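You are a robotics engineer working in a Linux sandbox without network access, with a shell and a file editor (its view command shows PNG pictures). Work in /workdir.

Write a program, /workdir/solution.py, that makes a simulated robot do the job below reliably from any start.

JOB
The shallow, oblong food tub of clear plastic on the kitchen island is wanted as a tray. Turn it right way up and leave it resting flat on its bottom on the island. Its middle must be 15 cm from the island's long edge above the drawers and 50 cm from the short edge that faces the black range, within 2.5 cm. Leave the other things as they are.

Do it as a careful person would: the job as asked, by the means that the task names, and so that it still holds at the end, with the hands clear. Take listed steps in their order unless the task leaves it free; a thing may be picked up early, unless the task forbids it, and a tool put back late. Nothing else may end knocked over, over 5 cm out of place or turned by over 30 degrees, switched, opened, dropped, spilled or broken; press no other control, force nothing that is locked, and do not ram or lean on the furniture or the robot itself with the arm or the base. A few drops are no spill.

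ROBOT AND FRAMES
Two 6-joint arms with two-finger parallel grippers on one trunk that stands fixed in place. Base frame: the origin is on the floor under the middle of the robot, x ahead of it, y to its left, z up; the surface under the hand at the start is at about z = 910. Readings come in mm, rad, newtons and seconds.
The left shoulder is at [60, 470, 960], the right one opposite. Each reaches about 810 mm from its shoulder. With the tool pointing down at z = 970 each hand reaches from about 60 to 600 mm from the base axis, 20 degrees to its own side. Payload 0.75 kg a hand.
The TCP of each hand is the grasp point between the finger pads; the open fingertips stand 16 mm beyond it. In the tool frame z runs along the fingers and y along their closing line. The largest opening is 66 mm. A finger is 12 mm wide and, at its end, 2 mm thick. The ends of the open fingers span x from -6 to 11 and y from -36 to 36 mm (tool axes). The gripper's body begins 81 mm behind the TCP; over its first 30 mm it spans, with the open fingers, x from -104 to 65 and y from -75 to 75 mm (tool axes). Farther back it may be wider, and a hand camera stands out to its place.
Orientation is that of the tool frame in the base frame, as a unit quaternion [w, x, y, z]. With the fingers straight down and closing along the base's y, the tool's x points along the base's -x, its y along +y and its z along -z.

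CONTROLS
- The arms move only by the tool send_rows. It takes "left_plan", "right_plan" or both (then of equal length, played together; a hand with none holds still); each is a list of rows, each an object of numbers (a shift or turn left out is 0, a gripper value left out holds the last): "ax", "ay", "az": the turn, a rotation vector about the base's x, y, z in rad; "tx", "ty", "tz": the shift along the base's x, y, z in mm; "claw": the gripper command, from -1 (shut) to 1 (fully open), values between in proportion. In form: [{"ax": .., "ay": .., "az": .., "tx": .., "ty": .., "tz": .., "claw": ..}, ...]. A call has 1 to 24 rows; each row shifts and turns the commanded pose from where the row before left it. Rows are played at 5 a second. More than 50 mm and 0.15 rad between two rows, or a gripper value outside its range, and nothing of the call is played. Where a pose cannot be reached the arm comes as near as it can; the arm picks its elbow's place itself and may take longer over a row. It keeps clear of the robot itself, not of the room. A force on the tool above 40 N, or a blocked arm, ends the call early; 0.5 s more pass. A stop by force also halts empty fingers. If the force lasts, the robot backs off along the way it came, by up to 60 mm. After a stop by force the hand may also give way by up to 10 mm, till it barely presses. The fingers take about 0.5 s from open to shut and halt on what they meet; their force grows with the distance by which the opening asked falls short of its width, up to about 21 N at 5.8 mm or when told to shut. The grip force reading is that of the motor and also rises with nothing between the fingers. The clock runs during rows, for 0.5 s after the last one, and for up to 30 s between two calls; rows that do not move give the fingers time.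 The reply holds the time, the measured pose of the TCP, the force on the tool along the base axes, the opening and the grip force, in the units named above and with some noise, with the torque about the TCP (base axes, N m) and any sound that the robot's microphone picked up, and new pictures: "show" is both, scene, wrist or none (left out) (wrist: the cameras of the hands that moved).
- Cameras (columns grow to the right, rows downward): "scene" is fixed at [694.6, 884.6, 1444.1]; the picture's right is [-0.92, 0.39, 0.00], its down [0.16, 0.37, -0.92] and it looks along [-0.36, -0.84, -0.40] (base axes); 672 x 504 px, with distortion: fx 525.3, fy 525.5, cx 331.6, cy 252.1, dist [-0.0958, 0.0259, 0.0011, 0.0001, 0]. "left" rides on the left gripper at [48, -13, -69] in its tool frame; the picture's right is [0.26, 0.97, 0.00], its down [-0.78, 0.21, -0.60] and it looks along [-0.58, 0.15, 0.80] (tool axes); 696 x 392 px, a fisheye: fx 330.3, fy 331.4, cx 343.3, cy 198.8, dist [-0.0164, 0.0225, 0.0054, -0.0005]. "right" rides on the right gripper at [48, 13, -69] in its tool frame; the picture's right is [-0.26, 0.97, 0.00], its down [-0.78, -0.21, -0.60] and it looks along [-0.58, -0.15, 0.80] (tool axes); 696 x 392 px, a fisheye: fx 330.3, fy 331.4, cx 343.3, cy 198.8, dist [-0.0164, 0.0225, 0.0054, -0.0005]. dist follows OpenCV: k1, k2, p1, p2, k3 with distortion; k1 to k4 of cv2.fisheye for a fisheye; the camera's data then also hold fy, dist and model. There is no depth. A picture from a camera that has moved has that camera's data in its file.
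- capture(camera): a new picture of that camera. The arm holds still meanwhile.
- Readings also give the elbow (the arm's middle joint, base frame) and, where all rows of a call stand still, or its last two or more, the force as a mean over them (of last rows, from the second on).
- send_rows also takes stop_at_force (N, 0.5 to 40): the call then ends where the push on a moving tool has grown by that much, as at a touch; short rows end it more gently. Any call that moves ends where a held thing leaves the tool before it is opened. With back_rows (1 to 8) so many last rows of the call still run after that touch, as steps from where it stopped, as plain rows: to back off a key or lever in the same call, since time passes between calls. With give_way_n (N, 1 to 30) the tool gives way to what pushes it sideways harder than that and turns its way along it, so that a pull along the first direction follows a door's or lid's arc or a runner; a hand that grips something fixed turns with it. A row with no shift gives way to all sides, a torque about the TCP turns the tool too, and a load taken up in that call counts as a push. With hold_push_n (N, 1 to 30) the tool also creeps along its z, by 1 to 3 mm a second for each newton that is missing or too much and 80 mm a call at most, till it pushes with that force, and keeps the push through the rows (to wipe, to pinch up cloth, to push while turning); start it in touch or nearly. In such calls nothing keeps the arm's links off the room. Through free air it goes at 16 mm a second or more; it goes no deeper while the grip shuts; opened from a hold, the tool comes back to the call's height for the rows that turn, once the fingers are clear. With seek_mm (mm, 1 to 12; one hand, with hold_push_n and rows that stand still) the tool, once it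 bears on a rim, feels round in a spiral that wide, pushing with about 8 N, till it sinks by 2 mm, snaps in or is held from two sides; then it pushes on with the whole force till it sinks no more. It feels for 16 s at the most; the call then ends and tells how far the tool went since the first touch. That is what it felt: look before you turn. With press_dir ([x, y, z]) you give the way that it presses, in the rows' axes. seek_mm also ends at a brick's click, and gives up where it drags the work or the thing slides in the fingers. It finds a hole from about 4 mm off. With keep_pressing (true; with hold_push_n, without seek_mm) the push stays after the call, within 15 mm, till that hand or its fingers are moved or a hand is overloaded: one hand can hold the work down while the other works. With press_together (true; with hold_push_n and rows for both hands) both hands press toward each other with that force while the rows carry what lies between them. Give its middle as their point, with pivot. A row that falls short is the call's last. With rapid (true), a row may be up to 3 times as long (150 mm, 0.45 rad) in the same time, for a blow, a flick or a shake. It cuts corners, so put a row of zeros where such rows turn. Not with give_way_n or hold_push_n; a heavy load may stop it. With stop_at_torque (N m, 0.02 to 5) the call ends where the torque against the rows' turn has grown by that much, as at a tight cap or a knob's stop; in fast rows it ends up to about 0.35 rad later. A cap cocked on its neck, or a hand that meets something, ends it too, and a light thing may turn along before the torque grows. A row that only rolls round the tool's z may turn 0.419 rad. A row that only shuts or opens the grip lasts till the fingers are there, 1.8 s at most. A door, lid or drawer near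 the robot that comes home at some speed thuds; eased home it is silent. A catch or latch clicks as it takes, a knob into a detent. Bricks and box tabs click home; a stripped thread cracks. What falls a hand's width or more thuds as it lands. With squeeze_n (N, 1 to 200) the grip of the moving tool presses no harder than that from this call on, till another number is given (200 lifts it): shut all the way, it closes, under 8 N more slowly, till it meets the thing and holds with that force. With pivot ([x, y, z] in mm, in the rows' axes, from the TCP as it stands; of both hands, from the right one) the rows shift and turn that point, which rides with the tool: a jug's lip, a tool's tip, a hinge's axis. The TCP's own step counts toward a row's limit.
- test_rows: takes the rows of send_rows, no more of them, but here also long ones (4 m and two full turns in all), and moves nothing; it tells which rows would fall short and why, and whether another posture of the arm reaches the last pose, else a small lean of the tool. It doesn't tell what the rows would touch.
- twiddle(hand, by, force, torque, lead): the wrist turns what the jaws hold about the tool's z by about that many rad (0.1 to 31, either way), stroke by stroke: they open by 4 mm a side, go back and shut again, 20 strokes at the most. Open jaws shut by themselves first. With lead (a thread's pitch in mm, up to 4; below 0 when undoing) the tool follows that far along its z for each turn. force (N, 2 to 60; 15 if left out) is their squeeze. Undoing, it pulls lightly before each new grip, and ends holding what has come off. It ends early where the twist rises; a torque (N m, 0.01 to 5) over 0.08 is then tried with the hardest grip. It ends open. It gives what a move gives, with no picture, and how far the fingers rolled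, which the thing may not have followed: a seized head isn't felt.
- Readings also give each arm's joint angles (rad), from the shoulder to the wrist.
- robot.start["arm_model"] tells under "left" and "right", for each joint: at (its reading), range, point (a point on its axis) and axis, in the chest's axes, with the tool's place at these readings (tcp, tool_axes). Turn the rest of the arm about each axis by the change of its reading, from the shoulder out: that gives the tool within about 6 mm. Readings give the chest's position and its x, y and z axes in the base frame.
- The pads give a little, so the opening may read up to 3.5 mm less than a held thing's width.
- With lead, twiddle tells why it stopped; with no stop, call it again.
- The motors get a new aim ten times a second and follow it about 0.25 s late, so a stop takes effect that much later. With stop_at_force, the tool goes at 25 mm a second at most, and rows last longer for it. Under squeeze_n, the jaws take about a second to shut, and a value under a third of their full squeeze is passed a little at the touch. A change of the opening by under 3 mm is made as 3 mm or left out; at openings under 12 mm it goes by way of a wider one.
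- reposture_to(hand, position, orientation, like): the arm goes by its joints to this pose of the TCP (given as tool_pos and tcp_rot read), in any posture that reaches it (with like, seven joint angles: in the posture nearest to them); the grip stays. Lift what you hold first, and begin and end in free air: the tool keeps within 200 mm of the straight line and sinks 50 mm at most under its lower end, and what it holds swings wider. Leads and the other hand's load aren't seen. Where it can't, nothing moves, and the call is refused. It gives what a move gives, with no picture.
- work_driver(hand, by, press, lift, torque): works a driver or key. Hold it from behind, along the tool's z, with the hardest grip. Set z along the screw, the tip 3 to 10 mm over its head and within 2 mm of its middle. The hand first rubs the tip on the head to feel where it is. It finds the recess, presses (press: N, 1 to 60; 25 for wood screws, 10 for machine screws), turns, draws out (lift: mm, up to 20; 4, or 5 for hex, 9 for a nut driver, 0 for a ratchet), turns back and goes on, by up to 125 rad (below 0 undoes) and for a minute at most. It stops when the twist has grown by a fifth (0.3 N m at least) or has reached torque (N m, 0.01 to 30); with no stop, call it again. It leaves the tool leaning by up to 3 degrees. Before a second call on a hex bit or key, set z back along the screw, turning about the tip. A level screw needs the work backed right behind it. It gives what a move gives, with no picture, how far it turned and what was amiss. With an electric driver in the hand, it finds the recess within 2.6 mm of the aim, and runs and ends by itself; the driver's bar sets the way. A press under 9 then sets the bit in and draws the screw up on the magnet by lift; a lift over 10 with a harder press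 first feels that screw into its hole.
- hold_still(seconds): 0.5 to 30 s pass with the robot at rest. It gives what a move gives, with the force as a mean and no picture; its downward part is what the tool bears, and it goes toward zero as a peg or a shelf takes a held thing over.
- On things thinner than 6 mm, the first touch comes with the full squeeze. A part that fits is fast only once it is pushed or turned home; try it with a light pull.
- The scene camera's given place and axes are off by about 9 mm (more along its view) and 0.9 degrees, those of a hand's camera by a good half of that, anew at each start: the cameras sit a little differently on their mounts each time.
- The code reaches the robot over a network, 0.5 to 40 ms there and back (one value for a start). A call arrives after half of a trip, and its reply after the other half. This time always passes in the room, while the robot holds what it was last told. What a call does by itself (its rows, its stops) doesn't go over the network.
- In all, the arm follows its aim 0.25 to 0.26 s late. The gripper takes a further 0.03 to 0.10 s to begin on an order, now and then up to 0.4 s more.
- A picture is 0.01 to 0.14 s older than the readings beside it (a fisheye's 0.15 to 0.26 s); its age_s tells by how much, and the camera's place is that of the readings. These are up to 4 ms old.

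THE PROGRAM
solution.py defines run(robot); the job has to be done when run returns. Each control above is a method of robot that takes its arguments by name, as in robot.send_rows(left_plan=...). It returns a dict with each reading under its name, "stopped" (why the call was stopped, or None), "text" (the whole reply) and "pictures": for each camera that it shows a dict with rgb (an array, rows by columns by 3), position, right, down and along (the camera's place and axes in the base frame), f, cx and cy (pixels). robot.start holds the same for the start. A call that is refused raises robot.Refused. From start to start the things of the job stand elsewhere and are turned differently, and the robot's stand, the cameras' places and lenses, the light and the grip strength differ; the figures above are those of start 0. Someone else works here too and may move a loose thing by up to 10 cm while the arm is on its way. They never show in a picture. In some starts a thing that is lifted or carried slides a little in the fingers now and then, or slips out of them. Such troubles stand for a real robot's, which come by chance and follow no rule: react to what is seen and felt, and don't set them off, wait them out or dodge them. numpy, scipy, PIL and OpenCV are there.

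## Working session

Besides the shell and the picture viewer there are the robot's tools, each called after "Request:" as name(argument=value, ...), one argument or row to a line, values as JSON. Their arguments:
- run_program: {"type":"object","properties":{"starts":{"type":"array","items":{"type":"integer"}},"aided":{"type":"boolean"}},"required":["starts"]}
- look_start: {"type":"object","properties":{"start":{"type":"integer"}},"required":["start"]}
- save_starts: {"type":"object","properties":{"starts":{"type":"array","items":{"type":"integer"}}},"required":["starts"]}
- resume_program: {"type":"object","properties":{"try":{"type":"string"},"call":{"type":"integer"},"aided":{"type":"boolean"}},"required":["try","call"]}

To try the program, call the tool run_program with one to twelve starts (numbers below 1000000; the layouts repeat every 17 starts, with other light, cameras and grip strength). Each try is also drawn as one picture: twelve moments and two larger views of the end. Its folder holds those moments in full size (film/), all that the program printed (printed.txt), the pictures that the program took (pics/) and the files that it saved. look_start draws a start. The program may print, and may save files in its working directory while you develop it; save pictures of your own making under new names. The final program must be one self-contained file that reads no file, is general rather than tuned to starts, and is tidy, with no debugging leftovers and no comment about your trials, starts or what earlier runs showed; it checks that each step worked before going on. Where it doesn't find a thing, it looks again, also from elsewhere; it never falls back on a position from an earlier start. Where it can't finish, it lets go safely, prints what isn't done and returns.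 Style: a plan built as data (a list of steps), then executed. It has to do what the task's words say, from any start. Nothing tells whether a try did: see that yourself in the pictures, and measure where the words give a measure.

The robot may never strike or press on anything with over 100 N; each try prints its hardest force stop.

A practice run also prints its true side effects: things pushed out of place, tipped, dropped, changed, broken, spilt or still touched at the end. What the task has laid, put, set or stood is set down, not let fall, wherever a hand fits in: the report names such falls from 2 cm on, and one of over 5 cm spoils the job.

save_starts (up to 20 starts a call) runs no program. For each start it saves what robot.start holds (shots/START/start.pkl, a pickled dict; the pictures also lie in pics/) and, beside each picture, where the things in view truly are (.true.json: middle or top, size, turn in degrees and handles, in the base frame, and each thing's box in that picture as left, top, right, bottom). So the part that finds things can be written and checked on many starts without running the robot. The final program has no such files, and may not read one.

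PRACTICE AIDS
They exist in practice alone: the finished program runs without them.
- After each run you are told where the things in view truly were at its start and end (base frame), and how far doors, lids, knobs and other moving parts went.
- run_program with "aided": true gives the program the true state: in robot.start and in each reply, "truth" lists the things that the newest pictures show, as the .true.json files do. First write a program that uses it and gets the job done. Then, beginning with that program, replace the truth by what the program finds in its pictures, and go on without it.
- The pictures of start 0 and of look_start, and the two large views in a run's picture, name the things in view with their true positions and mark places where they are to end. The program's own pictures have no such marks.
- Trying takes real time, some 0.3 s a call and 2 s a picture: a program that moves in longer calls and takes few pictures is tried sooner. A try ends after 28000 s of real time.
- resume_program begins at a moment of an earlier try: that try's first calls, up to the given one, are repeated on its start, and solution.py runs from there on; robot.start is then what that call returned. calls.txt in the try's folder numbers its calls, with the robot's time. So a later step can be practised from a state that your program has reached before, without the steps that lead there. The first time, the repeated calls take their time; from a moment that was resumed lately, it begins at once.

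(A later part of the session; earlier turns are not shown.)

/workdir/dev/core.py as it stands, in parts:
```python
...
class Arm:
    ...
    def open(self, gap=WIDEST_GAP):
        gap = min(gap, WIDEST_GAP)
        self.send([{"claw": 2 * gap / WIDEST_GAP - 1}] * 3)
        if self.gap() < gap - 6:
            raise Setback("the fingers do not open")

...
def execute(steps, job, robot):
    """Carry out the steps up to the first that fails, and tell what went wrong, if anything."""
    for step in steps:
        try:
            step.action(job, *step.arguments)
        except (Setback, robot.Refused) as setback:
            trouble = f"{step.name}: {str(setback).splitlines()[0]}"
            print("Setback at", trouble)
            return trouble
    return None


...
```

Request:
run_program(
  starts=[0,1,2,3,5,6,7,8,13,16],
  aided=true,
)

```text
start 0: the program ran to its end; ended at 89 s after 42 calls; force stops 0; side effects: none; picture: runs/015_start0/film.png
truly, at the start (base frame, mm): clear food tub middle [617.0, 200.0, 965.0], turned 89.0 degrees; island far edge top [395.0, -140.0, 910.0], turned 90.0 degrees; sugar bowl middle [656.0, -300.0, 944.0], turned 165.0 degrees
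truly, at the end (base frame, mm): clear food tub middle [408.0, -39.0, 930.0], turned 140.0 degrees; island far edge top [395.0, -140.0, 910.0], turned 90.0 degrees; sugar bowl middle [656.0, -300.0, 944.0], turned 165.0 degrees
truly, parts that move: island right cabinet drawer slides from 0 (shut) to 490 (open) mm: 0 at the start, 0 to 0 on the way, 0 at the end; shampoo pump bottle pump slides from 0 (shut) to 13 (open) mm: -0 at the start, -0 to -0 on the way, -0 at the end
Setback-scenario belief off before come near the tub [72. -1.  0.] -0.14
Setback at come near the tub: the tub has been moved
Done: the tub rests flat on its bottom, 8 mm from its place.

start 1: the program ran to its end; ended at 92 s after 44 calls; force stops 0; side effects: none; picture: runs/015_start1/film.png
truly, at the start (base frame, mm): clear food tub middle [617.0, 200.0, 965.0], turned 89.0 degrees; island far edge top [395.0, -140.0, 910.0], turned 90.0 degrees
truly, at the end (base frame, mm): clear food tub middle [409.0, -32.0, 930.0], turned 139.0 degrees; island far edge top [395.0, -140.0, 910.0], turned 90.0 degrees
truly, parts that move: shampoo pump bottle pump slides from 0 (shut) to 13 (open) mm: -0 at the start, -0 to -0 on the way, -0 at the end
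Setback-scenario belief off before line up with its wall [ 28. -18.   0.] -0.08
Setback at line up with its wall: the tub has been moved
Done: the tub rests flat on its bottom, 3 mm from its place.

start 2: the program ran to its end; ended at 85 s after 39 calls; force stops 0; side effects: none; picture: runs/015_start2/film.png
truly, at the start (base frame, mm): clear food tub middle [617.0, 200.0, 965.0], turned 89.0 degrees; island far edge top [395.0, -140.0, 910.0], turned 90.0 degrees
truly, at the end (base frame, mm): clear food tub middle [409.0, -34.0, 930.0], turned 139.0 degrees; island far edge top [395.0, -140.0, 910.0], turned 90.0 degrees
truly, parts that move: shampoo pump bottle pump slides from 0 (shut) to 13 (open) mm: -0 at the start, -0 to -0 on the way, -0 at the end
Setback-scenario belief off before hover over the tub [ 36. -88.   0.] -0.2
Setback at hover over the tub: the tub has been moved
Done: the tub rests flat on its bottom, 5 mm from its place.

start 3: the program ran to its end; ended at 84 s after 39 calls; force stops 0; side effects: none; picture: runs/015_start3/film.png
truly, at the start (base frame, mm): clear food tub middle [617.0, 200.0, 965.0], turned 89.0 degrees; island far edge top [395.0, -140.0, 910.0], turned 90.0 degrees
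truly, at the end (base frame, mm): clear food tub middle [410.0, -33.0, 930.0], turned 138.0 degrees; island far edge top [395.0, -140.0, 910.0], turned 90.0 degrees
truly, parts that move: shampoo pump bottle pump slides from 0 (shut) to 13 (open) mm: -0 at the start, -0 to -0 on the way, -0 at the end
Setback-scenario belief off before hover over the tub [ -4. -70.   0.] -0.05
Setback at hover over the tub: the tub has been moved
Done: the tub rests flat on its bottom, 3 mm from its place.

start 5: the program ran to its end; ended at 83 s after 39 calls; force stops 0; side effects: none; picture: runs/015_start5/film.png
truly, at the start (base frame, mm): clear food tub middle [617.0, 150.0, 965.0], turned 89.0 degrees; island far edge top [395.0, -190.0, 910.0], turned 90.0 degrees
truly, at the end (base frame, mm): clear food tub middle [411.0, -82.0, 930.0], turned 149.0 degrees; island far edge top [395.0, -190.0, 910.0], turned 90.0 degrees
truly, parts that move: island right cabinet drawer slides from 0 (shut) to 490 (open) mm: 0 at the start, 0 to 0 on the way, 0 at the end; shampoo pump bottle pump slides from 0 (shut) to 13 (open) mm: -0 at the start, -0 to -0 on the way, -0 at the end
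Setback-scenario belief off before hover over the tub [ 21. -34.   0.] 0.05
Setback at hover over the tub: the tub has been moved
Done: the tub rests flat on its bottom, 0 mm from its place.

start 6: the program ran to its end; ended at 87 s after 41 calls; force stops 0; side effects: none; picture: runs/015_start6/film.png
truly, at the start (base frame, mm): clear food tub middle [667.0, 200.0, 965.0], turned 89.0 degrees; island far edge top [445.0, -140.0, 910.0], turned 90.0 degrees
truly, at the end (base frame, mm): clear food tub middle [461.0, -31.0, 930.0], turned 159.0 degrees; island far edge top [445.0, -140.0, 910.0], turned 90.0 degrees
truly, parts that move: island right cabinet drawer slides from 0 (shut) to 490 (open) mm: 0 at the start, 0 to 0 on the way, 0 at the end; shampoo pump bottle pump slides from 0 (shut) to 13 (open) mm: -0 at the start, -0 to -0 on the way, -0 at the end
Setback-scenario belief off before come near the tub [67.  1.  0.] -0.28
Setback at come near the tub: the tub has been moved
Done: the tub rests flat on its bottom, 3 mm from its place.

start 7: the program ran to its end; ended at 79 s after 38 calls; force stops 0; side effects: none; picture: runs/015_start7/film.png
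truly, at the start (base frame, mm): clear food tub middle [617.0, 250.0, 965.0], turned 89.0 degrees; island far edge top [395.0, -90.0, 910.0], turned 90.0 degrees
truly, at the end (base frame, mm): clear food tub middle [411.0, 17.0, 930.0], turned 128.0 degrees; island far edge top [395.0, -90.0, 910.0], turned 90.0 degrees
truly, parts that move: shampoo pump bottle pump slides from 0 (shut) to 13 (open) mm: -0 at the start, -0 to -0 on the way, -0 at the end
Setback-scenario belief off before hover over the tub [30.  7.  0.] -0.07
Setback at hover over the tub: the tub has been moved
Done: the tub rests flat on its bottom, 1 mm from its place.

start 8: the program ran to its end; ended at 88 s after 42 calls; force stops 0; side effects: none; picture: runs/015_start8/film.png
truly, at the start (base frame, mm): clear food tub middle [617.0, 200.0, 965.0], turned 89.0 degrees; island far edge top [395.0, -140.0, 910.0], turned 90.0 degrees
truly, at the end (base frame, mm): clear food tub middle [406.0, -34.0, 930.0], turned 139.0 degrees; island far edge top [395.0, -140.0, 910.0], turned 90.0 degrees
truly, parts that move: island right cabinet drawer slides from 0 (shut) to 490 (open) mm: 0 at the start, 0 to 0 on the way, 0 at the end; shampoo pump bottle pump slides from 0 (shut) to 13 (open) mm: -0 at the start, -0 to -0 on the way, -0 at the end
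Setback-scenario belief off before come near the tub [-8. 33.  0.] -0.15
Setback at come near the tub: the tub has been moved
Done: the tub rests flat on its bottom, 6 mm from its place.

start 13: the program ran to its end; ended at 65 s after 31 calls; force stops 0; side effects: preserve was pushed out of place; picture: runs/015_start13/film.png
truly, at the start (base frame, mm): clear food tub middle [667.0, 150.0, 965.0], turned 89.0 degrees; island far edge top [445.0, -190.0, 910.0], turned 90.0 degrees
truly, at the end (base frame, mm): clear food tub middle [454.0, -81.0, 930.0], turned 163.0 degrees; island far edge top [445.0, -190.0, 910.0], turned 90.0 degrees
truly, parts that move: island right cabinet drawer slides from 0 (shut) to 490 (open) mm: 0 at the start, 0 to 0 on the way, 0 at the end; shampoo pump bottle pump slides from 0 (shut) to 13 (open) mm: -0 at the start, -0 to -0 on the way, -0 at the end
Setback-scenario belief off before straddle the wall [ 72. -29.   0.] -0.08
Done: the tub rests flat on its bottom, 7 mm from its place.

start 16: the program ran to its end; ended at 83 s after 39 calls; force stops 0; side effects: none; picture: runs/015_start16/film.png
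truly, at the start (base frame, mm): clear food tub middle [617.0, 200.0, 965.0], turned 89.0 degrees; island far edge top [395.0, -140.0, 910.0], turned 90.0 degrees; spray bottle middle [672.0, -466.0, 1015.0], turned -170.0 degrees; sugar bowl middle [597.0, -300.0, 944.0], turned 165.0 degrees; third spray bottle trigger middle [702.0, -461.0, 1076.0], turned to -0.0 degrees (shut 0.0, open 20.0); pen middle [684.0, -388.0, 984.0], turned 90.0 degrees
truly, at the end (base frame, mm): clear food tub middle [406.0, -35.0, 930.0], turned 140.0 degrees; island far edge top [395.0, -140.0, 910.0], turned 90.0 degrees; spray bottle middle [672.0, -466.0, 1015.0], turned -170.0 degrees; sugar bowl middle [597.0, -300.0, 944.0], turned 165.0 degrees; third spray bottle trigger middle [702.0, -461.0, 1076.0], turned to -0.0 degrees (shut 0.0, open 20.0); pen middle [684.0, -388.0, 984.0], turned 90.0 degrees
truly, parts that move: third spray bottle trigger turns from 0 (shut) to 20 (open) degrees: -0 at the start, -0 to -0 on the way, -0 at the end; shampoo pump bottle pump slides from 0 (shut) to 13 (open) mm: -0 at the start, -0 to -0 on the way, -0 at the end
Setback-scenario belief off before hover over the tub [ 47. -49.   0.] -0.2
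Setback at hover over the tub: the tub has been moved
Done: the tub rests flat on its bottom, 7 mm from its place.
```

```bash
cd /workdir/dev; python3 - <<'E'
s=open('core.py').read()
def rep(a,b):
    global s
    assert s.count(a)==1,(s.count(a),a)
    s=s.replace(a,b)
rep('''            trouble = f"{step.name}: {str(setback).splitlines()[0]}"
''','''            trouble = f"{step.name}: {setback}".splitlines()[0]
''')
open('core.py','w').write(s)
E
sed -n '/^# -* the arms/,$p' core.py | sed -n '1,140p'; echo ......; sed -n '/^# -* the job/,$p' core.py; awk 'length>120' core.py | wc -l
```

```text
# ---------------------------------------------------------------------------------------- the arms

# A posture is: swing of the arm, rise of the upper arm, bend of the elbow, roll, pitch and spin.
LOWEST_POSTURE = np.array([-1.5, 0.25, 0.35, -2.8, 0.3, -2.93])
HIGHEST_POSTURE = np.array([1.5, 2.6, 2.6, 2.8, 2.1, 2.93])
STRETCHED_TOOL = turn(Y * np.pi / 2)
HAND_HULL = np.vstack([grid([-6, 11], [-36, 36], [16]), grid([-25, 25], [-75, 75], [-81, -115]),
                       grid([-104, 65], [-25, 25], [-88]), grid([65], [-25, 25], [-69]),
                       grid([-118], [-25, 25], [-125]), grid([-35, 35], [-40, 40], [-200])])
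TRAVEL_HEIGHT = 170
VANTAGES = [(170, 330), (210, 300), (250, 280), (300, 270), (360, 270), (430, 270)]
WIDEST_GAP = 66.0
HOLDING_FORCE = 6.0


def hand_height(pose):
    return pose.apply(HAND_HULL)[:, 2].min() - TOP


class Arm:
    """One arm. Poses given to it and taken from it are true ones: its joint errors are allowed for."""

    def __init__(self, robot, hand):
        self.robot, self.hand, self.reading = robot, hand, robot.start
        model = robot.start["arm_model"][hand]
        chain = np.array([*np.array(model["point"])[[1, 3, 5]], model["tcp"]])
        self.shoulder = chain[0] + robot.start["chest position"]
        self.bones = length(np.diff(chain, axis=0))
        self.errors = np.zeros(6)
        self.home = self.command = self.read_pose()
        self.camera = Camera(robot.start["pictures"][hand], self.home)

    def pose_at(self, posture):
        upper = turn(UP * posture[0]) @ turn(-Y * posture[1])
        fore = upper @ turn(Y * posture[2])
        hand = fore @ turn(X * posture[3]) @ turn(Y * posture[4]) @ turn(X * posture[5])
        return Pose(self.shoulder + self.bones @ [upper[:, 0], fore[:, 0], hand[:, 0]], hand @ STRETCHED_TOOL)

    def posture(self, pose):
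        """The posture for a pose, with the elbow up; a stretched one if the pose is too far."""
        upper, fore, hand = self.bones
        wrist = pose.p - hand * pose.R[:, 2] - self.shoulder
        bend = np.arccos(np.clip((wrist @ wrist - upper ** 2 - fore ** 2) / (2 * upper * fore), -1, 1))
        swing = np.arctan2(wrist[1], wrist[0])
        rise = np.arcsin(unit(wrist)[2]) + np.arctan2(fore * np.sin(bend), upper + fore * np.cos(bend))
        rest = (turn(UP * swing) @ turn(Y * (bend - rise))).T @ pose.R @ STRETCHED_TOOL.T
        return np.array([swing, rise, bend, np.arctan2(rest[1, 0], -rest[2, 0]),
                         np.arccos(np.clip(rest[0, 0], -1, 1)), np.arctan2(rest[0, 1], rest[0, 2])])

    def ease(self, poses):
        """The least bend of the elbow over the poses; 0 if one is out of reach or too near the counter."""
        postures = np.array([self.posture(pose) for pose in poses])
        allowed = ((postures >= LOWEST_POSTURE) & (postures <= HIGHEST_POSTURE)).all()
        unbroken = (np.abs(np.diff(postures, axis=0)) < 2).all()
        return postures[:, 2].min() if allowed and unbroken and min(map(hand_height, poses)) > 5 else 0

    def read_pose(self):
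        w, x, y, z = self.reading[self.hand + "_tcp_rot"]
        return Pose(self.reading[self.hand + "_tool_pos"], Rotation.from_quat([x, y, z, w]).as_matrix())

    def pose(self):
        return self.pose_at(self.posture(self.read_pose()) + self.errors)

    def aim(self):
        return self.pose_at(self.posture(self.command) + self.errors)

    def gap(self):
        return self.reading[self.hand + "_finger_gap"]

    def send(self, rows, **options):
        self.reading = self.robot.send_rows(**{self.hand + "_plan": rows}, **options)
        if self.reading["stopped"]:
            self.command = self.read_pose()
            raise Setback(self.reading["stopped"])

    def is_squeezing(self):
        return self.reading[self.hand + "_grip_force"] > HOLDING_FORCE

    def shut(self):
        self.send([{"claw": -1.0}] * 3)

    def open(self, gap=WIDEST_GAP):
        gap = min(gap, WIDEST_GAP)
        self.send([{"claw": 2 * gap / WIDEST_GAP - 1}] * 3)
        if self.gap() < gap - 6:
            raise Setback("the fingers do not open")

    def follow(self, path, pace, **options):
        """Move through the poses, by a pace for each row at most, and come to rest."""
        commands = evenly([self.command] + [self.pose_at(self.posture(pose) - self.errors) for pose in path], pace)
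        commands += commands[-1:] * 2
        for first in range(0, len(commands) - 1, 24):
            part = commands[first:first + 25]
            self.send([dict(zip(("tx", "ty", "tz", "ax", "ay", "az"), np.concatenate(a.to(b)).tolist()))
                       for a, b in zip(part, part[1:])], **options)
            self.command = part[-1]
        shift, spin = self.read_pose().to(self.command)
        if length(shift) > 45 or length(spin) > 0.25:
            self.command = self.read_pose()
            raise Setback("the hand did not get where it was sent")

    def reset_command(self):
        """After a stop it is not known just where the command lies; an absolute move settles that."""
        pose = self.read_pose()
        self.reading = self.robot.reposture_to(
            hand=self.hand, position=self.reading[self.hand + "_tool_pos"],
            orientation=self.reading[self.hand + "_tcp_rot"], like=self.reading[self.hand + "_joint angles"])
        self.command = pose

    def travel(self, goal):
        """Go to a pose joint by joint, arching over the things on the counter."""
        start, end = self.posture(self.aim()), self.posture(goal)
        needed = min(hand_height(self.aim()), hand_height(goal), TRAVEL_HEIGHT) - 1
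        for arch in np.arange(0, 0.6, 0.05):
            path = [self.pose_at(start + (end - start) * share + arch * np.sin(np.pi * share) * np.eye(6)[1])
                    for share in np.linspace(0, 1, 31)]
            if min(map(hand_height, path)) >= needed:
                return self.follow(path, 40)
        raise Setback("there is no clear way for the hand")

    def rise(self):
        """Lift the hand to the height of travel, drawing it in a little."""
        missing = TRAVEL_HEIGHT - hand_height(self.aim())
        if missing > 10:
            inward = unit((self.shoulder - self.aim().p) * LEVEL)
            self.follow([self.aim().moved(missing * (UP + 0.4 * inward))], 25)

    def vantage(self, spot, swing):
        """A pose from which the camera sees the spot between the fingers, or None."""
        ahead = turn(UP * swing) @ unit((spot - self.shoulder) * LEVEL)
        for (back, height), down in itertools.product(VANTAGES, (X, ahead)):
            eye = spot * LEVEL - back * ahead + (TOP + height) * UP
            along = unit(spot - eye)
            right = unit(np.cross(down, along))
            pose = Pose(eye, np.column_stack([right, np.cross(along, right), along])) @ self.camera.mount.inverse()
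            if self.ease([pose]) > 0.5:
                return pose
        return None

    def picture(self):
......
# ----------------------------------------------------------------------------------------- the job

EDGE_SPOTS = [(430, 30), (440, 230), (370, 360), (350, 120), (480, 420)]
TUB_SPOTS = grid([300, 130], [-300, -500, -120, -680], [0.0])
EDGE_SEEN, TUB_HINTED, TUB_SEEN = 0.25, 0.35, 0.55
SAME_PLACE = 15


class Job:
    """What is known of the island and the tub, and the steps that act on it."""

    def __init__(self, robot):
        self.arms = [Arm(robot, hand) for hand in ("left", "right")]
        self.chart = Chart()
        self.island = None
        self.tub = None
        self.tub_seen = False
        self.lost_from_sight = []
        self.move = None
        self.engaged = False

    @property
    def arm(self):
        return self.arms[0]

    def use(self, arm):
        if arm is not self.arm:
            self.park()
            self.arms.reverse()

    def park(self):
        self.arm.travel(self.arm.home)

    def look(self):
        view = View(self.arm, self.arm.picture(), self.island)
        self.chart.add(view)
        if self.island:
            self.island, _ = refine_island(self.chart.anchors, self.island)
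        return view

    def look_at(self, spot, swing=0.0):
        for arm in self.arms:
            pose = arm.vantage(spot, swing)
            if pose:
                self.use(arm)
                arm.travel(pose)
                return self.look()
        return None

    def miss(self):
        return length((self.tub.place - self.island.apply(PLACE)) * LEVEL)

    def on_island(self, place):
        inward, toward_range, _ = self.island.inverse().apply(place)
        return inward > 0 > toward_range

    def find_island(self):
        if self.island:
            return
        self.chart = Chart()
        for spot in EDGE_SPOTS:
            if self.look_at(np.array([*spot, TOP])):
                self.chart.anchor_latest()
            if sum(len(link.first_rays) for link in self.chart.links) >= 30:
                island, support = search_island(self.chart.anchors)
                if support > EDGE_SEEN:
                    self.island = island
                    return
        raise Setback("the edges are not to be seen")

    def find_tub(self):
        """Look where the tub should be, then all over, till two views from different sides agree on it."""
        if self.tub_seen:
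            return
        expected = [self.tub.pose.p] if self.tub else []
        for spot in expected + list(self.island.apply(TUB_SPOTS)):
            view = self.look_at(spot, -0.35)
            hints = search_tub([view], spot, 220, np.linspace(0, STANDING, 3)) if view else []
            hints = [hint for hint in hints if hint.support > TUB_HINTED and self.on_island(hint.place)]
            if any(self.confirm(hint, view) for hint in apart(hints, 2)):
                return
        raise Setback("the tub is not to be seen")

    def confirm(self, hint, view):
        views = [view]
        for swing in (0.35, -0.15):
            views = list(filter(None, [views[-1], self.look_at(hint.pose.p, swing)]))
            tubs = search_tub(views, hint.place, 60, np.linspace(0, STANDING, 7))
            if len(views) == 2 and tubs and tubs[0].support > TUB_SEEN:
                self.tub, self.tub_seen = facing_its_opening(views, tubs[0]), True
                break
        return self.tub_seen

    def choose_grip(self):
        """If the tub was lost from sight where it still is, the close looks are no good there."""
        self.tub_seen = False
        self.move = choose_move(self.arms, self.tub, self.island)
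        if any(length(self.tub.place - place) < SAME_PLACE for place in self.lost_from_sight):
            self.move = self.move._replace(watched=False)
        self.use(self.move.arm)

    def hover(self):
        self.arm.travel(stand_off(self.arm, self.tub, self.move.grip, HOVER))
        self.follow_tub()

    def approach(self, distances):
        self.arm.follow([stand_off(self.arm, self.tub, self.move.grip, distances)], 25)
        self.follow_tub()

    def follow_tub(self):
        """Measure the tub anew, and check that it has not been moved."""
        if not self.move.watched:
            return
        before = self.tub
        tubs = search_tub([self.look()], before.place, 120, [before.tilt], span(before.yaw, 0.6, 0.15))
        if not tubs or tubs[0].support < TUB_SEEN:
            self.lost_from_sight.append(before.place)
            raise Setback("the tub is not seen where it was")
        self.tub = tubs[0]
        if length(self.tub.place - before.place) > SAME_PLACE or abs(self.tub.yaw - before.yaw) > 0.15:
            raise Setback("the tub has been moved")

    def straddle(self):
        goal, opening = self.tub.pose @ self.move.grip, self.tub.pose.R[:, 2]
        self.engaged = True
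        self.arm.follow([goal], 10)
        if (self.arm.pose().p - goal.p) @ opening > 8:
            self.arm.follow([goal.moved(-6 * opening)], 4)
        if (self.arm.pose().p - goal.p) @ opening > 12:
            raise Setback("the fingers do not get in")

    def pinch(self):
        """Shut the fingers. That draws the wall between them; along the wall the tub stays put."""
        self.arm.shut()
        self.check_hold()
        grip = self.move.grip
        off = self.tub.pose.inverse().apply(self.arm.pose().p) - grip.p
        self.move = self.move._replace(grip=grip.moved(off - (off @ grip.R[:, 1]) * grip.R[:, 1]))

    def check_hold(self):
        if not self.arm.is_squeezing():
            self.arm.shut()
        if not 0.8 < self.arm.gap() < 8:
            raise Setback("the wall is not between the fingers")

    def carry(self, part, pace):
        path = carry_path(self.tub, self.move.grip, self.move.swing, self.island.apply(PLACE))
        self.arm.follow([pose @ self.move.grip for pose in path[part]], pace)
        self.check_hold()

    def held_pose(self, hand):
        return hand @ self.move.grip.inverse()

    def held_height(self, hand):
        pose = self.held_pose(hand)
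        return pose.p[2] - np.abs(pose.R[2]) @ HALF - TOP

    def set_down(self):
        """Lower the tub till it is down; a stop at the touch is as good as the end of the way."""
        aim = self.arm.aim()
        with contextlib.suppress(Setback):
            self.arm.follow([aim.moved(-(self.held_height(aim) + 4) * UP)], 5, stop_at_force=25)
        if self.held_height(self.arm.pose()) > 18:
            raise Setback("the tub does not get down to the counter")

    def release(self):
        if self.engaged:
            self.tub = self.tub._replace(place=self.held_pose(self.arm.pose()).p * LEVEL)
            self.arm.open(self.arm.gap() + 24)

    def withdraw(self):
        if self.engaged:
            self.engaged = False
            aim = self.arm.aim()
            self.arm.follow([aim.moved(60 * self.held_pose(aim).R[:, 2] + 15 * UP)], 15)

    def lift_hand(self):
        self.arm.rise()

    def open_hand(self):
        if self.arm.gap() < WIDEST_GAP - 2:
            self.arm.open()

    def reset_command(self):
        self.arm.reset_command()

    def check_place(self):
        if self.tub.tilt:
            raise Setback("the tub does not lie flat")
        if self.miss() > PLACE_TOLERANCE:
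            raise Setback(f"the tub lies {self.miss():.0f} mm off its place")

    def put_down_what_is_held(self):
        if self.engaged and self.arm.gap() > 0.8 and self.arm.is_squeezing():
            self.set_down()


Step = namedtuple("Step", "name action arguments", defaults=[()])

LETTING_GO = [
    Step("release the wall", Job.release),
    Step("draw the fingers out", Job.withdraw),
    Step("lift the hand clear", Job.lift_hand),
    Step("open the hand", Job.open_hand),
]

PLAN = [
    Step("find the island's edges", Job.find_island),
    Step("find the tub", Job.find_tub),
    Step("choose a grip", Job.choose_grip),
    Step("hover over the tub", Job.hover),
    Step("come near the tub", Job.approach, (NEAR,)),
    Step("line up with its wall", Job.approach, (READY,)),
    Step("straddle the wall", Job.straddle),
    Step("pinch the wall", Job.pinch),
    Step("lift the tub", Job.carry, (slice(0, 1), 12)),
    Step("turn it right way up and carry it", Job.carry, (slice(1, None), 16)),
    Step("set it down", Job.set_down),
    *LETTING_GO,
    Step("look at the tub", Job.find_tub),
    Step("check its place", Job.check_place),
]

RECOVERY = [
    Step("put down what is held", Job.put_down_what_is_held),
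    *LETTING_GO,
    Step("reset the arm's command", Job.reset_command),
]

ENDING = [Step("take the hand away", Job.park)]


def execute(steps, job, robot):
    """Carry out the steps up to the first that fails, and tell what went wrong, if anything."""
    for step in steps:
        try:
            step.action(job, *step.arguments)
        except (Setback, robot.Refused) as setback:
            trouble = f"{step.name}: {setback}".splitlines()[0]
            print("Setback at", trouble)
            return trouble
    return None


def run(robot):
    job = Job(robot)
    for _ in range(ATTEMPTS):
        trouble = execute(PLAN, job, robot)
        if not trouble:
            print(f"Done: the tub rests flat on its bottom, {job.miss():.0f} mm from its place.")
            break
        for step in RECOVERY:
            execute([step], job, robot)
    else:
        print(f"Not done: the tub is not known to rest on its bottom at its place ({trouble}).")
    execute(ENDING, job, robot)
0
```

```bash
cd /workdir; cp dev/core.py solution.py; python3 -c "import solution; print(len(solution.PLAN))"; rm -rf __pycache__; grep -n "open(\|pickle\|truth" solution.py
```

```text
17
540:    def open(self, gap=WIDEST_GAP):
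841:            self.arm.open(self.arm.gap() + 24)
854:            self.arm.open()
```

Request:
run_program(
  starts=[2001,2002,2003,2004,2005,2006,2007,2008,2009,2010,2011,2012],
)

```text
start 2001: the program ran to its end; ended at 61 s after 30 calls; force stops 0; side effects: none; picture: runs/016_start2001/film.png
truly, at the start (base frame, mm): clear food tub middle [617.0, 200.0, 965.0], turned 89.0 degrees; island far edge top [395.0, -140.0, 910.0], turned 90.0 degrees
truly, at the end (base frame, mm): clear food tub middle [408.0, -35.0, 930.0], turned 138.0 degrees; island far edge top [395.0, -140.0, 910.0], turned 90.0 degrees
truly, parts that move: island right cabinet drawer slides from 0 (shut) to 490 (open) mm: 0 at the start, 0 to 0 on the way, 0 at the end; shampoo pump bottle pump slides from 0 (shut) to 13 (open) mm: -0 at the start, -0 to -0 on the way, -0 at the end
Done: the tub rests flat on its bottom, 6 mm from its place.

start 2002: the program ran to its end; ended at 62 s after 30 calls; force stops 0; side effects: none; picture: runs/016_start2002/film.png
truly, at the start (base frame, mm): clear food tub middle [667.0, 150.0, 965.0], turned 89.0 degrees; island far edge top [445.0, -190.0, 910.0], turned 90.0 degrees
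truly, at the end (base frame, mm): clear food tub middle [463.0, -84.0, 930.0], turned 169.0 degrees; island far edge top [445.0, -190.0, 910.0], turned 90.0 degrees
truly, parts that move: island right cabinet drawer slides from 0 (shut) to 490 (open) mm: 0 at the start, 0 to 0 on the way, 0 at the end; shampoo pump bottle pump slides from 0 (shut) to 13 (open) mm: -0 at the start, -0 to -0 on the way, -0 at the end
Done: the tub rests flat on its bottom, 2 mm from its place.

start 2003: the program ran to its end; ended at 62 s after 30 calls; force stops 0; side effects: none; picture: runs/016_start2003/film.png
truly, at the start (base frame, mm): clear food tub middle [617.0, 200.0, 965.0], turned 89.0 degrees; island far edge top [395.0, -140.0, 910.0], turned 90.0 degrees
truly, at the end (base frame, mm): clear food tub middle [408.0, -32.0, 930.0], turned 139.0 degrees; island far edge top [395.0, -140.0, 910.0], turned 90.0 degrees
truly, parts that move: shampoo pump bottle pump slides from 0 (shut) to 13 (open) mm: -0 at the start, -0 to -0 on the way, -0 at the end
Done: the tub rests flat on its bottom, 4 mm from its place.

start 2004: the program ran to its end; ended at 62 s after 30 calls; force stops 0; side effects: none; picture: runs/016_start2004/film.png
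truly, at the start (base frame, mm): clear food tub middle [617.0, 150.0, 965.0], turned 89.0 degrees; island far edge top [395.0, -190.0, 910.0], turned 90.0 degrees
truly, at the end (base frame, mm): clear food tub middle [407.0, -82.0, 930.0], turned 148.0 degrees; island far edge top [395.0, -190.0, 910.0], turned 90.0 degrees
truly, parts that move: island right cabinet drawer slides from 0 (shut) to 490 (open) mm: 0 at the start, 0 to 0 on the way, 0 at the end; shampoo pump bottle pump slides from 0 (shut) to 13 (open) mm: -0 at the start, -0 to -0 on the way, -0 at the end
Done: the tub rests flat on its bottom, 5 mm from its place.

start 2005: the program ran to its end; ended at 61 s after 30 calls; force stops 0; side effects: none; picture: runs/016_start2005/film.png
truly, at the start (base frame, mm): clear food tub middle [617.0, 200.0, 965.0], turned 89.0 degrees; island far edge top [395.0, -140.0, 910.0], turned 90.0 degrees; spray bottle middle [672.0, -466.0, 1015.0], turned -170.0 degrees; sugar bowl middle [597.0, -300.0, 944.0], turned 165.0 degrees; third spray bottle trigger middle [702.0, -461.0, 1076.0], turned to -0.0 degrees (shut 0.0, open 20.0); pen middle [684.0, -388.0, 984.0], turned 90.0 degrees
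truly, at the end (base frame, mm): clear food tub middle [407.0, -33.0, 930.0], turned 138.0 degrees; island far edge top [395.0, -140.0, 910.0], turned 90.0 degrees; spray bottle middle [672.0, -466.0, 1015.0], turned -170.0 degrees; sugar bowl middle [597.0, -300.0, 944.0], turned 165.0 degrees; third spray bottle trigger middle [702.0, -461.0, 1076.0], turned to -0.0 degrees (shut 0.0, open 20.0); pen middle [684.0, -388.0, 984.0], turned 90.0 degrees
truly, parts that move: third spray bottle trigger turns from 0 (shut) to 20 (open) degrees: -0 at the start, -0 to -0 on the way, -0 at the end; island right cabinet drawer slides from 0 (shut) to 490 (open) mm: 0 at the start, 0 to 0 on the way, 0 at the end; shampoo pump bottle pump slides from 0 (shut) to 13 (open) mm: -0 at the start, -0 to -0 on the way, -0 at the end
Done: the tub rests flat on its bottom, 7 mm from its place.

start 2006: the program ran to its end; ended at 62 s after 30 calls; force stops 0; side effects: none; picture: runs/016_start2006/film.png
truly, at the start (base frame, mm): clear food tub middle [617.0, 200.0, 965.0], turned 89.0 degrees; island far edge top [395.0, -140.0, 910.0], turned 90.0 degrees; sugar bowl middle [656.0, -300.0, 944.0], turned 165.0 degrees
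truly, at the end (base frame, mm): clear food tub middle [408.0, -33.0, 930.0], turned 139.0 degrees; island far edge top [395.0, -140.0, 910.0], turned 90.0 degrees; sugar bowl middle [656.0, -300.0, 944.0], turned 165.0 degrees
truly, parts that move: island right cabinet drawer slides from 0 (shut) to 490 (open) mm: 0 at the start, 0 to 0 on the way, 0 at the end; shampoo pump bottle pump slides from 0 (shut) to 13 (open) mm: -0 at the start, -0 to -0 on the way, -0 at the end
Done: the tub rests flat on its bottom, 3 mm from its place.

start 2007: the program ran to its end; ended at 62 s after 30 calls; force stops 0; side effects: none; picture: runs/016_start2007/film.png
truly, at the start (base frame, mm): clear food tub middle [617.0, 200.0, 965.0], turned 89.0 degrees; island far edge top [395.0, -140.0, 910.0], turned 90.0 degrees
truly, at the end (base frame, mm): clear food tub middle [407.0, -37.0, 930.0], turned 139.0 degrees; island far edge top [395.0, -140.0, 910.0], turned 90.0 degrees
truly, parts that move: shampoo pump bottle pump slides from 0 (shut) to 13 (open) mm: -0 at the start, -0 to -0 on the way, -0 at the end
Done: the tub rests flat on its bottom, 9 mm from its place.

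start 2008: the program ran to its end; ended at 62 s after 30 calls; force stops 0; side effects: none; picture: runs/016_start2008/film.png
truly, at the start (base frame, mm): clear food tub middle [617.0, 200.0, 965.0], turned 89.0 degrees; island far edge top [395.0, -140.0, 910.0], turned 90.0 degrees
truly, at the end (base frame, mm): clear food tub middle [406.0, -32.0, 930.0], turned 139.0 degrees; island far edge top [395.0, -140.0, 910.0], turned 90.0 degrees
truly, parts that move: shampoo pump bottle pump slides from 0 (shut) to 13 (open) mm: -0 at the start, -0 to -0 on the way, -0 at the end
Done: the tub rests flat on its bottom, 6 mm from its place.

start 2009: the program ran to its end; ended at 60 s after 30 calls; force stops 0; side effects: none; picture: runs/016_start2009/film.png
truly, at the start (base frame, mm): clear food tub middle [617.0, 200.0, 965.0], turned 89.0 degrees; island far edge top [395.0, -140.0, 910.0], turned 90.0 degrees
truly, at the end (base frame, mm): clear food tub middle [409.0, -34.0, 930.0], turned 138.0 degrees; island far edge top [395.0, -140.0, 910.0], turned 90.0 degrees
truly, parts that move: shampoo pump bottle pump slides from 0 (shut) to 13 (open) mm: -0 at the start, -0 to -0 on the way, -0 at the end
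Done: the tub rests flat on its bottom, 4 mm from its place.

start 2010: the program ran to its end; ended at 60 s after 30 calls; force stops 0; side effects: none; picture: runs/016_start2010/film.png
truly, at the start (base frame, mm): clear food tub middle [617.0, 200.0, 965.0], turned 89.0 degrees; island far edge top [395.0, -140.0, 910.0], turned 90.0 degrees; spray bottle middle [707.0, -466.0, 1015.0], turned -170.0 degrees; sugar bowl middle [632.0, -300.0, 944.0], turned 165.0 degrees; third spray bottle trigger middle [737.0, -461.0, 1076.0], turned to -0.0 degrees (shut 0.0, open 20.0)
truly, at the end (base frame, mm): clear food tub middle [410.0, -32.0, 930.0], turned 139.0 degrees; island far edge top [395.0, -140.0, 910.0], turned 90.0 degrees; spray bottle middle [707.0, -466.0, 1015.0], turned -170.0 degrees; sugar bowl middle [632.0, -300.0, 944.0], turned 165.0 degrees; third spray bottle trigger middle [737.0, -461.0, 1076.0], turned to -0.0 degrees (shut 0.0, open 20.0)
truly, parts that move: third spray bottle trigger turns from 0 (shut) to 20 (open) degrees: -0 at the start, -0 to -0 on the way, -0 at the end; shampoo pump bottle pump slides from 0 (shut) to 13 (open) mm: -0 at the start, -0 to -0 on the way, -0 at the end
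Done: the tub rests flat on its bottom, 2 mm from its place.

start 2011: the program ran to its end; ended at 62 s after 30 calls; force stops 0; side effects: none; picture: runs/016_start2011/film.png
truly, at the start (base frame, mm): clear food tub middle [617.0, 150.0, 965.0], turned 89.0 degrees; island far edge top [395.0, -190.0, 910.0], turned 90.0 degrees
truly, at the end (base frame, mm): clear food tub middle [406.0, -84.0, 930.0], turned 158.0 degrees; island far edge top [395.0, -190.0, 910.0], turned 90.0 degrees
truly, parts that move: island right cabinet drawer slides from 0 (shut) to 490 (open) mm: 0 at the start, 0 to 0 on the way, 0 at the end; shampoo pump bottle pump slides from 0 (shut) to 13 (open) mm: -0 at the start, -0 to -0 on the way, -0 at the end
Done: the tub rests flat on its bottom, 5 mm from its place.

start 2012: the program ran to its end; ended at 63 s after 30 calls; force stops 0; side effects: none; picture: runs/016_start2012/film.png
truly, at the start (base frame, mm): clear food tub middle [667.0, 200.0, 965.0], turned 89.0 degrees; island far edge top [445.0, -140.0, 910.0], turned 90.0 degrees
truly, at the end (base frame, mm): clear food tub middle [455.0, -38.0, 930.0], turned 159.0 degrees; island far edge top [445.0, -140.0, 910.0], turned 90.0 degrees
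truly, parts that move: island right cabinet drawer slides from 0 (shut) to 490 (open) mm: 0 at the start, 0 to 0 on the way, 0 at the end; shampoo pump bottle pump slides from 0 (shut) to 13 (open) mm: -0 at the start, -0 to -0 on the way, -0 at the end
Done: the tub rests flat on its bottom, 8 mm from its place.
```

View /workdir/runs/016_start2012/film.png

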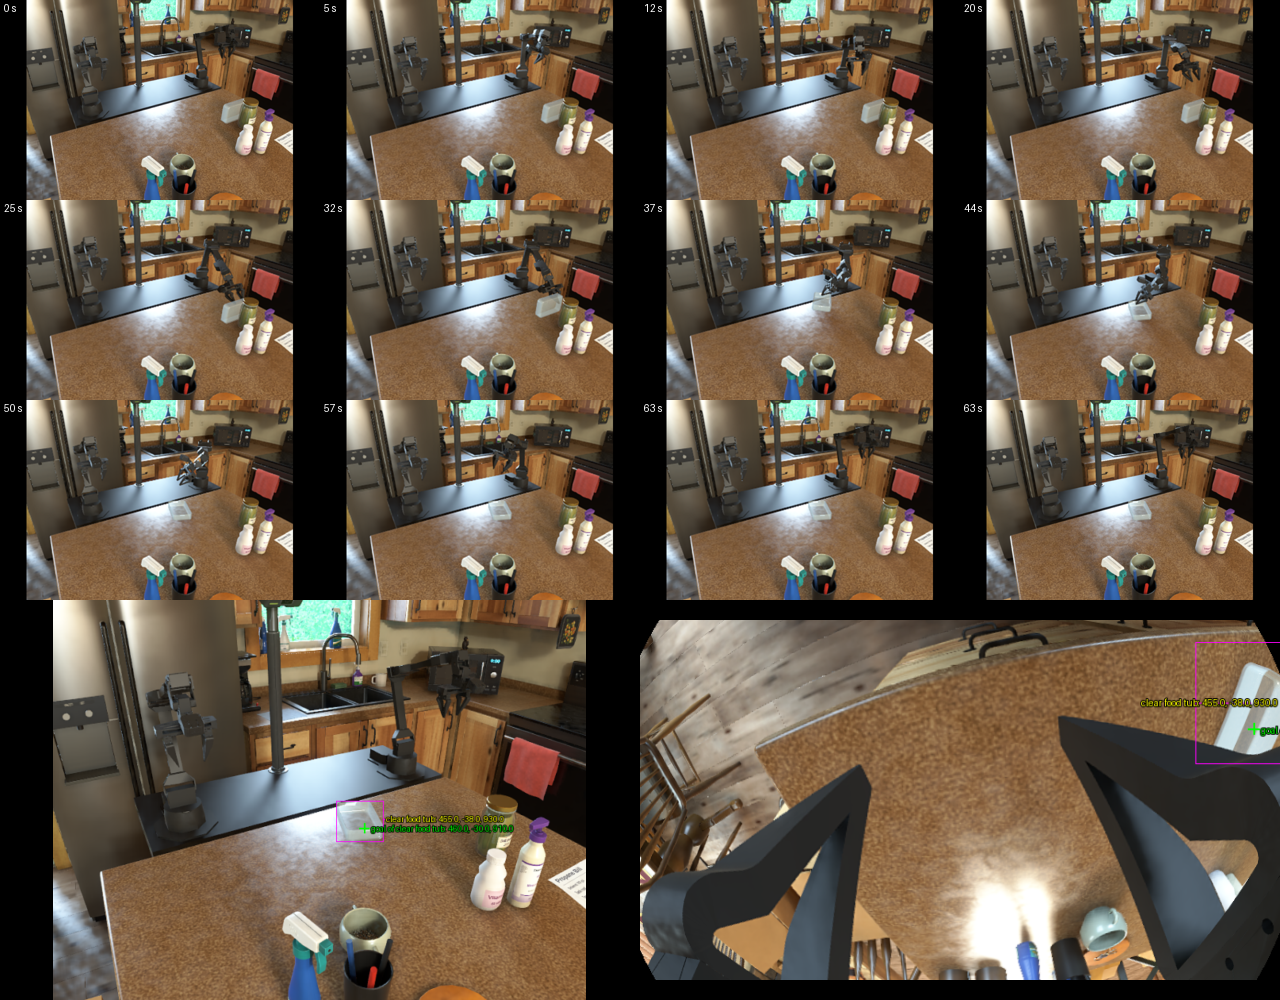

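Request:
run_program(
  starts=[2013,2014,2015,2016,2017,31337,48271,77777,123456,500001,765432,999983],
)

```text
start 2013: the program ran to its end; ended at 86 s after 41 calls; force stops 0; side effects: none; picture: runs/017_start2013/film.png
truly, at the start (base frame, mm): clear food tub middle [617.0, 250.0, 965.0], turned 89.0 degrees; island far edge top [395.0, -90.0, 910.0], turned 90.0 degrees
truly, at the end (base frame, mm): clear food tub middle [413.0, 18.0, 930.0], turned 129.0 degrees; island far edge top [395.0, -90.0, 910.0], turned 90.0 degrees
truly, parts that move: shampoo pump bottle pump slides from 0 (shut) to 13 (open) mm: -0 at the start, -0 to -0 on the way, -0 at the end
Setback at line up with its wall: the tub is not seen where it was
Done: the tub rests flat on its bottom, 1 mm from its place.

start 2014: the program ran to its end; ended at 61 s after 30 calls; force stops 0; side effects: none; picture: runs/017_start2014/film.png
truly, at the start (base frame, mm): clear food tub middle [617.0, 200.0, 965.0], turned 89.0 degrees; island far edge top [395.0, -140.0, 910.0], turned 90.0 degrees
truly, at the end (base frame, mm): clear food tub middle [408.0, -31.0, 930.0], turned 139.0 degrees; island far edge top [395.0, -140.0, 910.0], turned 90.0 degrees
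truly, parts that move: island right cabinet drawer slides from 0 (shut) to 490 (open) mm: 0 at the start, 0 to 0 on the way, 0 at the end; shampoo pump bottle pump slides from 0 (shut) to 13 (open) mm: -0 at the start, -0 to -0 on the way, -0 at the end
Done: the tub rests flat on its bottom, 4 mm from its place.

start 2015: the program ran to its end; ended at 60 s after 30 calls; force stops 0; side effects: none; picture: runs/017_start2015/film.png
truly, at the start (base frame, mm): clear food tub middle [617.0, 250.0, 965.0], turned 89.0 degrees; island far edge top [395.0, -90.0, 910.0], turned 90.0 degrees
truly, at the end (base frame, mm): clear food tub middle [411.0, 16.0, 930.0], turned 129.0 degrees; island far edge top [395.0, -90.0, 910.0], turned 90.0 degrees
truly, parts that move: shampoo pump bottle pump slides from 0 (shut) to 13 (open) mm: -0 at the start, -0 to -0 on the way, -0 at the end
Done: the tub rests flat on its bottom, 2 mm from its place.

start 2016: the program ran to its end; ended at 61 s after 30 calls; force stops 0; side effects: none; picture: runs/017_start2016/film.png
truly, at the start (base frame, mm): clear food tub middle [617.0, 150.0, 965.0], turned 89.0 degrees; island far edge top [395.0, -190.0, 910.0], turned 90.0 degrees
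truly, at the end (base frame, mm): clear food tub middle [405.0, -84.0, 930.0], turned 149.0 degrees; island far edge top [395.0, -190.0, 910.0], turned 90.0 degrees
truly, parts that move: shampoo pump bottle pump slides from 0 (shut) to 13 (open) mm: -0 at the start, -0 to -0 on the way, -0 at the end
Done: the tub rests flat on its bottom, 7 mm from its place.

start 2017: the program ran to its end; ended at 61 s after 30 calls; force stops 0; side effects: none; picture: runs/017_start2017/film.png
truly, at the start (base frame, mm): clear food tub middle [617.0, 200.0, 965.0], turned 89.0 degrees; island far edge top [395.0, -140.0, 910.0], turned 90.0 degrees; sugar bowl middle [654.0, -300.0, 944.0], turned 165.0 degrees; spray bottle middle [729.0, -466.0, 1015.0], turned -170.0 degrees
truly, at the end (base frame, mm): clear food tub middle [409.0, -33.0, 930.0], turned 139.0 degrees; island far edge top [395.0, -140.0, 910.0], turned 90.0 degrees; sugar bowl middle [654.0, -300.0, 944.0], turned 165.0 degrees; spray bottle middle [729.0, -466.0, 1015.0], turned -170.0 degrees
truly, parts that move: island right cabinet drawer slides from 0 (shut) to 490 (open) mm: 0 at the start, 0 to 0 on the way, 0 at the end; shampoo pump bottle pump slides from 0 (shut) to 13 (open) mm: -0 at the start, -0 to -0 on the way, -0 at the end
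Done: the tub rests flat on its bottom, 3 mm from its place.

start 31337: the program ran to its end; ended at 74 s after 36 calls; force stops 0; side effects: none; picture: runs/017_start31337/film.png
truly, at the start (base frame, mm): clear food tub middle [667.0, 200.0, 965.0], turned 89.0 degrees; island far edge top [445.0, -140.0, 910.0], turned 90.0 degrees
truly, at the end (base frame, mm): clear food tub middle [460.0, -32.0, 930.0], turned 159.0 degrees; island far edge top [445.0, -140.0, 910.0], turned 90.0 degrees
truly, parts that move: island right cabinet drawer slides from 0 (shut) to 490 (open) mm: 0 at the start, 0 to 0 on the way, 0 at the end; shampoo pump bottle pump slides from 0 (shut) to 13 (open) mm: -0 at the start, -0 to -0 on the way, -0 at the end
Done: the tub rests flat on its bottom, 1 mm from its place.

start 48271: the program ran to its end; ended at 60 s after 30 calls; force stops 0; side effects: none; picture: runs/017_start48271/film.png
truly, at the start (base frame, mm): clear food tub middle [617.0, 200.0, 965.0], turned 89.0 degrees; island far edge top [395.0, -140.0, 910.0], turned 90.0 degrees
truly, at the end (base frame, mm): clear food tub middle [408.0, -30.0, 930.0], turned 139.0 degrees; island far edge top [395.0, -140.0, 910.0], turned 90.0 degrees
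truly, parts that move: island right cabinet drawer slides from 0 (shut) to 490 (open) mm: 0 at the start, 0 to 0 on the way, 0 at the end; shampoo pump bottle pump slides from 0 (shut) to 13 (open) mm: -0 at the start, -0 to -0 on the way, -0 at the end
Done: the tub rests flat on its bottom, 3 mm from its place.

start 77777: the program ran to its end; ended at 61 s after 30 calls; force stops 0; side effects: none; picture: runs/017_start77777/film.png
truly, at the start (base frame, mm): clear food tub middle [617.0, 200.0, 965.0], turned 89.0 degrees; island far edge top [395.0, -140.0, 910.0], turned 90.0 degrees
truly, at the end (base frame, mm): clear food tub middle [410.0, -31.0, 930.0], turned 139.0 degrees; island far edge top [395.0, -140.0, 910.0], turned 90.0 degrees
truly, parts that move: shampoo pump bottle pump slides from 0 (shut) to 13 (open) mm: -0 at the start, -0 to -0 on the way, -0 at the end
Done: the tub rests flat on its bottom, 2 mm from its place.

start 123456: the program ran to its end; ended at 61 s after 30 calls; force stops 0; side effects: none; picture: runs/017_start123456/film.png
truly, at the start (base frame, mm): clear food tub middle [617.0, 200.0, 965.0], turned 89.0 degrees; island far edge top [395.0, -140.0, 910.0], turned 90.0 degrees
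truly, at the end (base frame, mm): clear food tub middle [409.0, -32.0, 930.0], turned 139.0 degrees; island far edge top [395.0, -140.0, 910.0], turned 90.0 degrees
truly, parts that move: island right cabinet drawer slides from 0 (shut) to 490 (open) mm: 0 at the start, 0 to 0 on the way, 0 at the end; shampoo pump bottle pump slides from 0 (shut) to 13 (open) mm: -0 at the start, -0 to -0 on the way, -0 at the end
Done: the tub rests flat on its bottom, 4 mm from its place.

start 500001: the program ran to its end; ended at 60 s after 30 calls; force stops 0; side effects: none; picture: runs/017_start500001/film.png
truly, at the start (base frame, mm): clear food tub middle [617.0, 200.0, 965.0], turned 89.0 degrees; island far edge top [395.0, -140.0, 910.0], turned 90.0 degrees
truly, at the end (base frame, mm): clear food tub middle [408.0, -38.0, 930.0], turned 139.0 degrees; island far edge top [395.0, -140.0, 910.0], turned 90.0 degrees
truly, parts that move: shampoo pump bottle pump slides from 0 (shut) to 13 (open) mm: -0 at the start, -0 to -0 on the way, -0 at the end
Done: the tub rests flat on its bottom, 7 mm from its place.

start 765432: the program ran to its end; ended at 59 s after 30 calls; force stops 0; side effects: none; picture: runs/017_start765432/film.png
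truly, at the start (base frame, mm): clear food tub middle [617.0, 250.0, 965.0], turned 89.0 degrees; island far edge top [395.0, -90.0, 910.0], turned 90.0 degrees
truly, at the end (base frame, mm): clear food tub middle [410.0, 16.0, 930.0], turned 128.0 degrees; island far edge top [395.0, -90.0, 910.0], turned 90.0 degrees
truly, parts that move: shampoo pump bottle pump slides from 0 (shut) to 13 (open) mm: -0 at the start, -0 to -0 on the way, -0 at the end
Done: the tub rests flat on its bottom, 3 mm from its place.

start 999983: the program ran to its end; ended at 61 s after 30 calls; force stops 0; side effects: none; picture: runs/017_start999983/film.png
truly, at the start (base frame, mm): clear food tub middle [617.0, 250.0, 965.0], turned 89.0 degrees; island far edge top [395.0, -90.0, 910.0], turned 90.0 degrees
truly, at the end (base frame, mm): clear food tub middle [410.0, 19.0, 930.0], turned 129.0 degrees; island far edge top [395.0, -90.0, 910.0], turned 90.0 degrees
truly, parts that move: island right cabinet drawer slides from 0 (shut) to 490 (open) mm: 0 at the start, 0 to 0 on the way, 0 at the end; shampoo pump bottle pump slides from 0 (shut) to 13 (open) mm: -0 at the start, -0 to -0 on the way, -0 at the end
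Done: the tub rests flat on its bottom, 3 mm from its place.
```

```bash
cd /workdir/runs; python3 - <<'E'
import cv2,numpy as np,os
for s in (2013,31337):
    d=f'017_start{s}/pics/'; fs=sorted(f for f in os.listdir(d) if f.endswith('.png') and not f.startswith('000')); print(fs)
    ims=[cv2.resize(cv2.imread(d+f),(522,294)) for f in fs][:12]
    for im,f in zip(ims,fs): cv2.putText(im,f,(5,18),0,0.6,(0,255,0),2)
    while len(ims)%3: ims.append(ims[0]*0)
    cv2.imwrite(f'/workdir/dev/m{s}.png',np.vstack([np.hstack(ims[i:i+3]) for i in range(0,len(ims),3)]))
E
```

```text
['002_left.png', '005_left.png', '007_left.png', '010_left.png', '014_left.png', '016_left.png', '019_left.png', '025_left.png', '028_left.png', '049_left.png', '052_left.png']
['002_left.png', '004_left.png', '007_left.png', '009_left.png', '012_left.png', '014_left.png', '017_left.png', '021_left.png', '023_left.png', '026_left.png', '042_left.png', '045_left.png']
```

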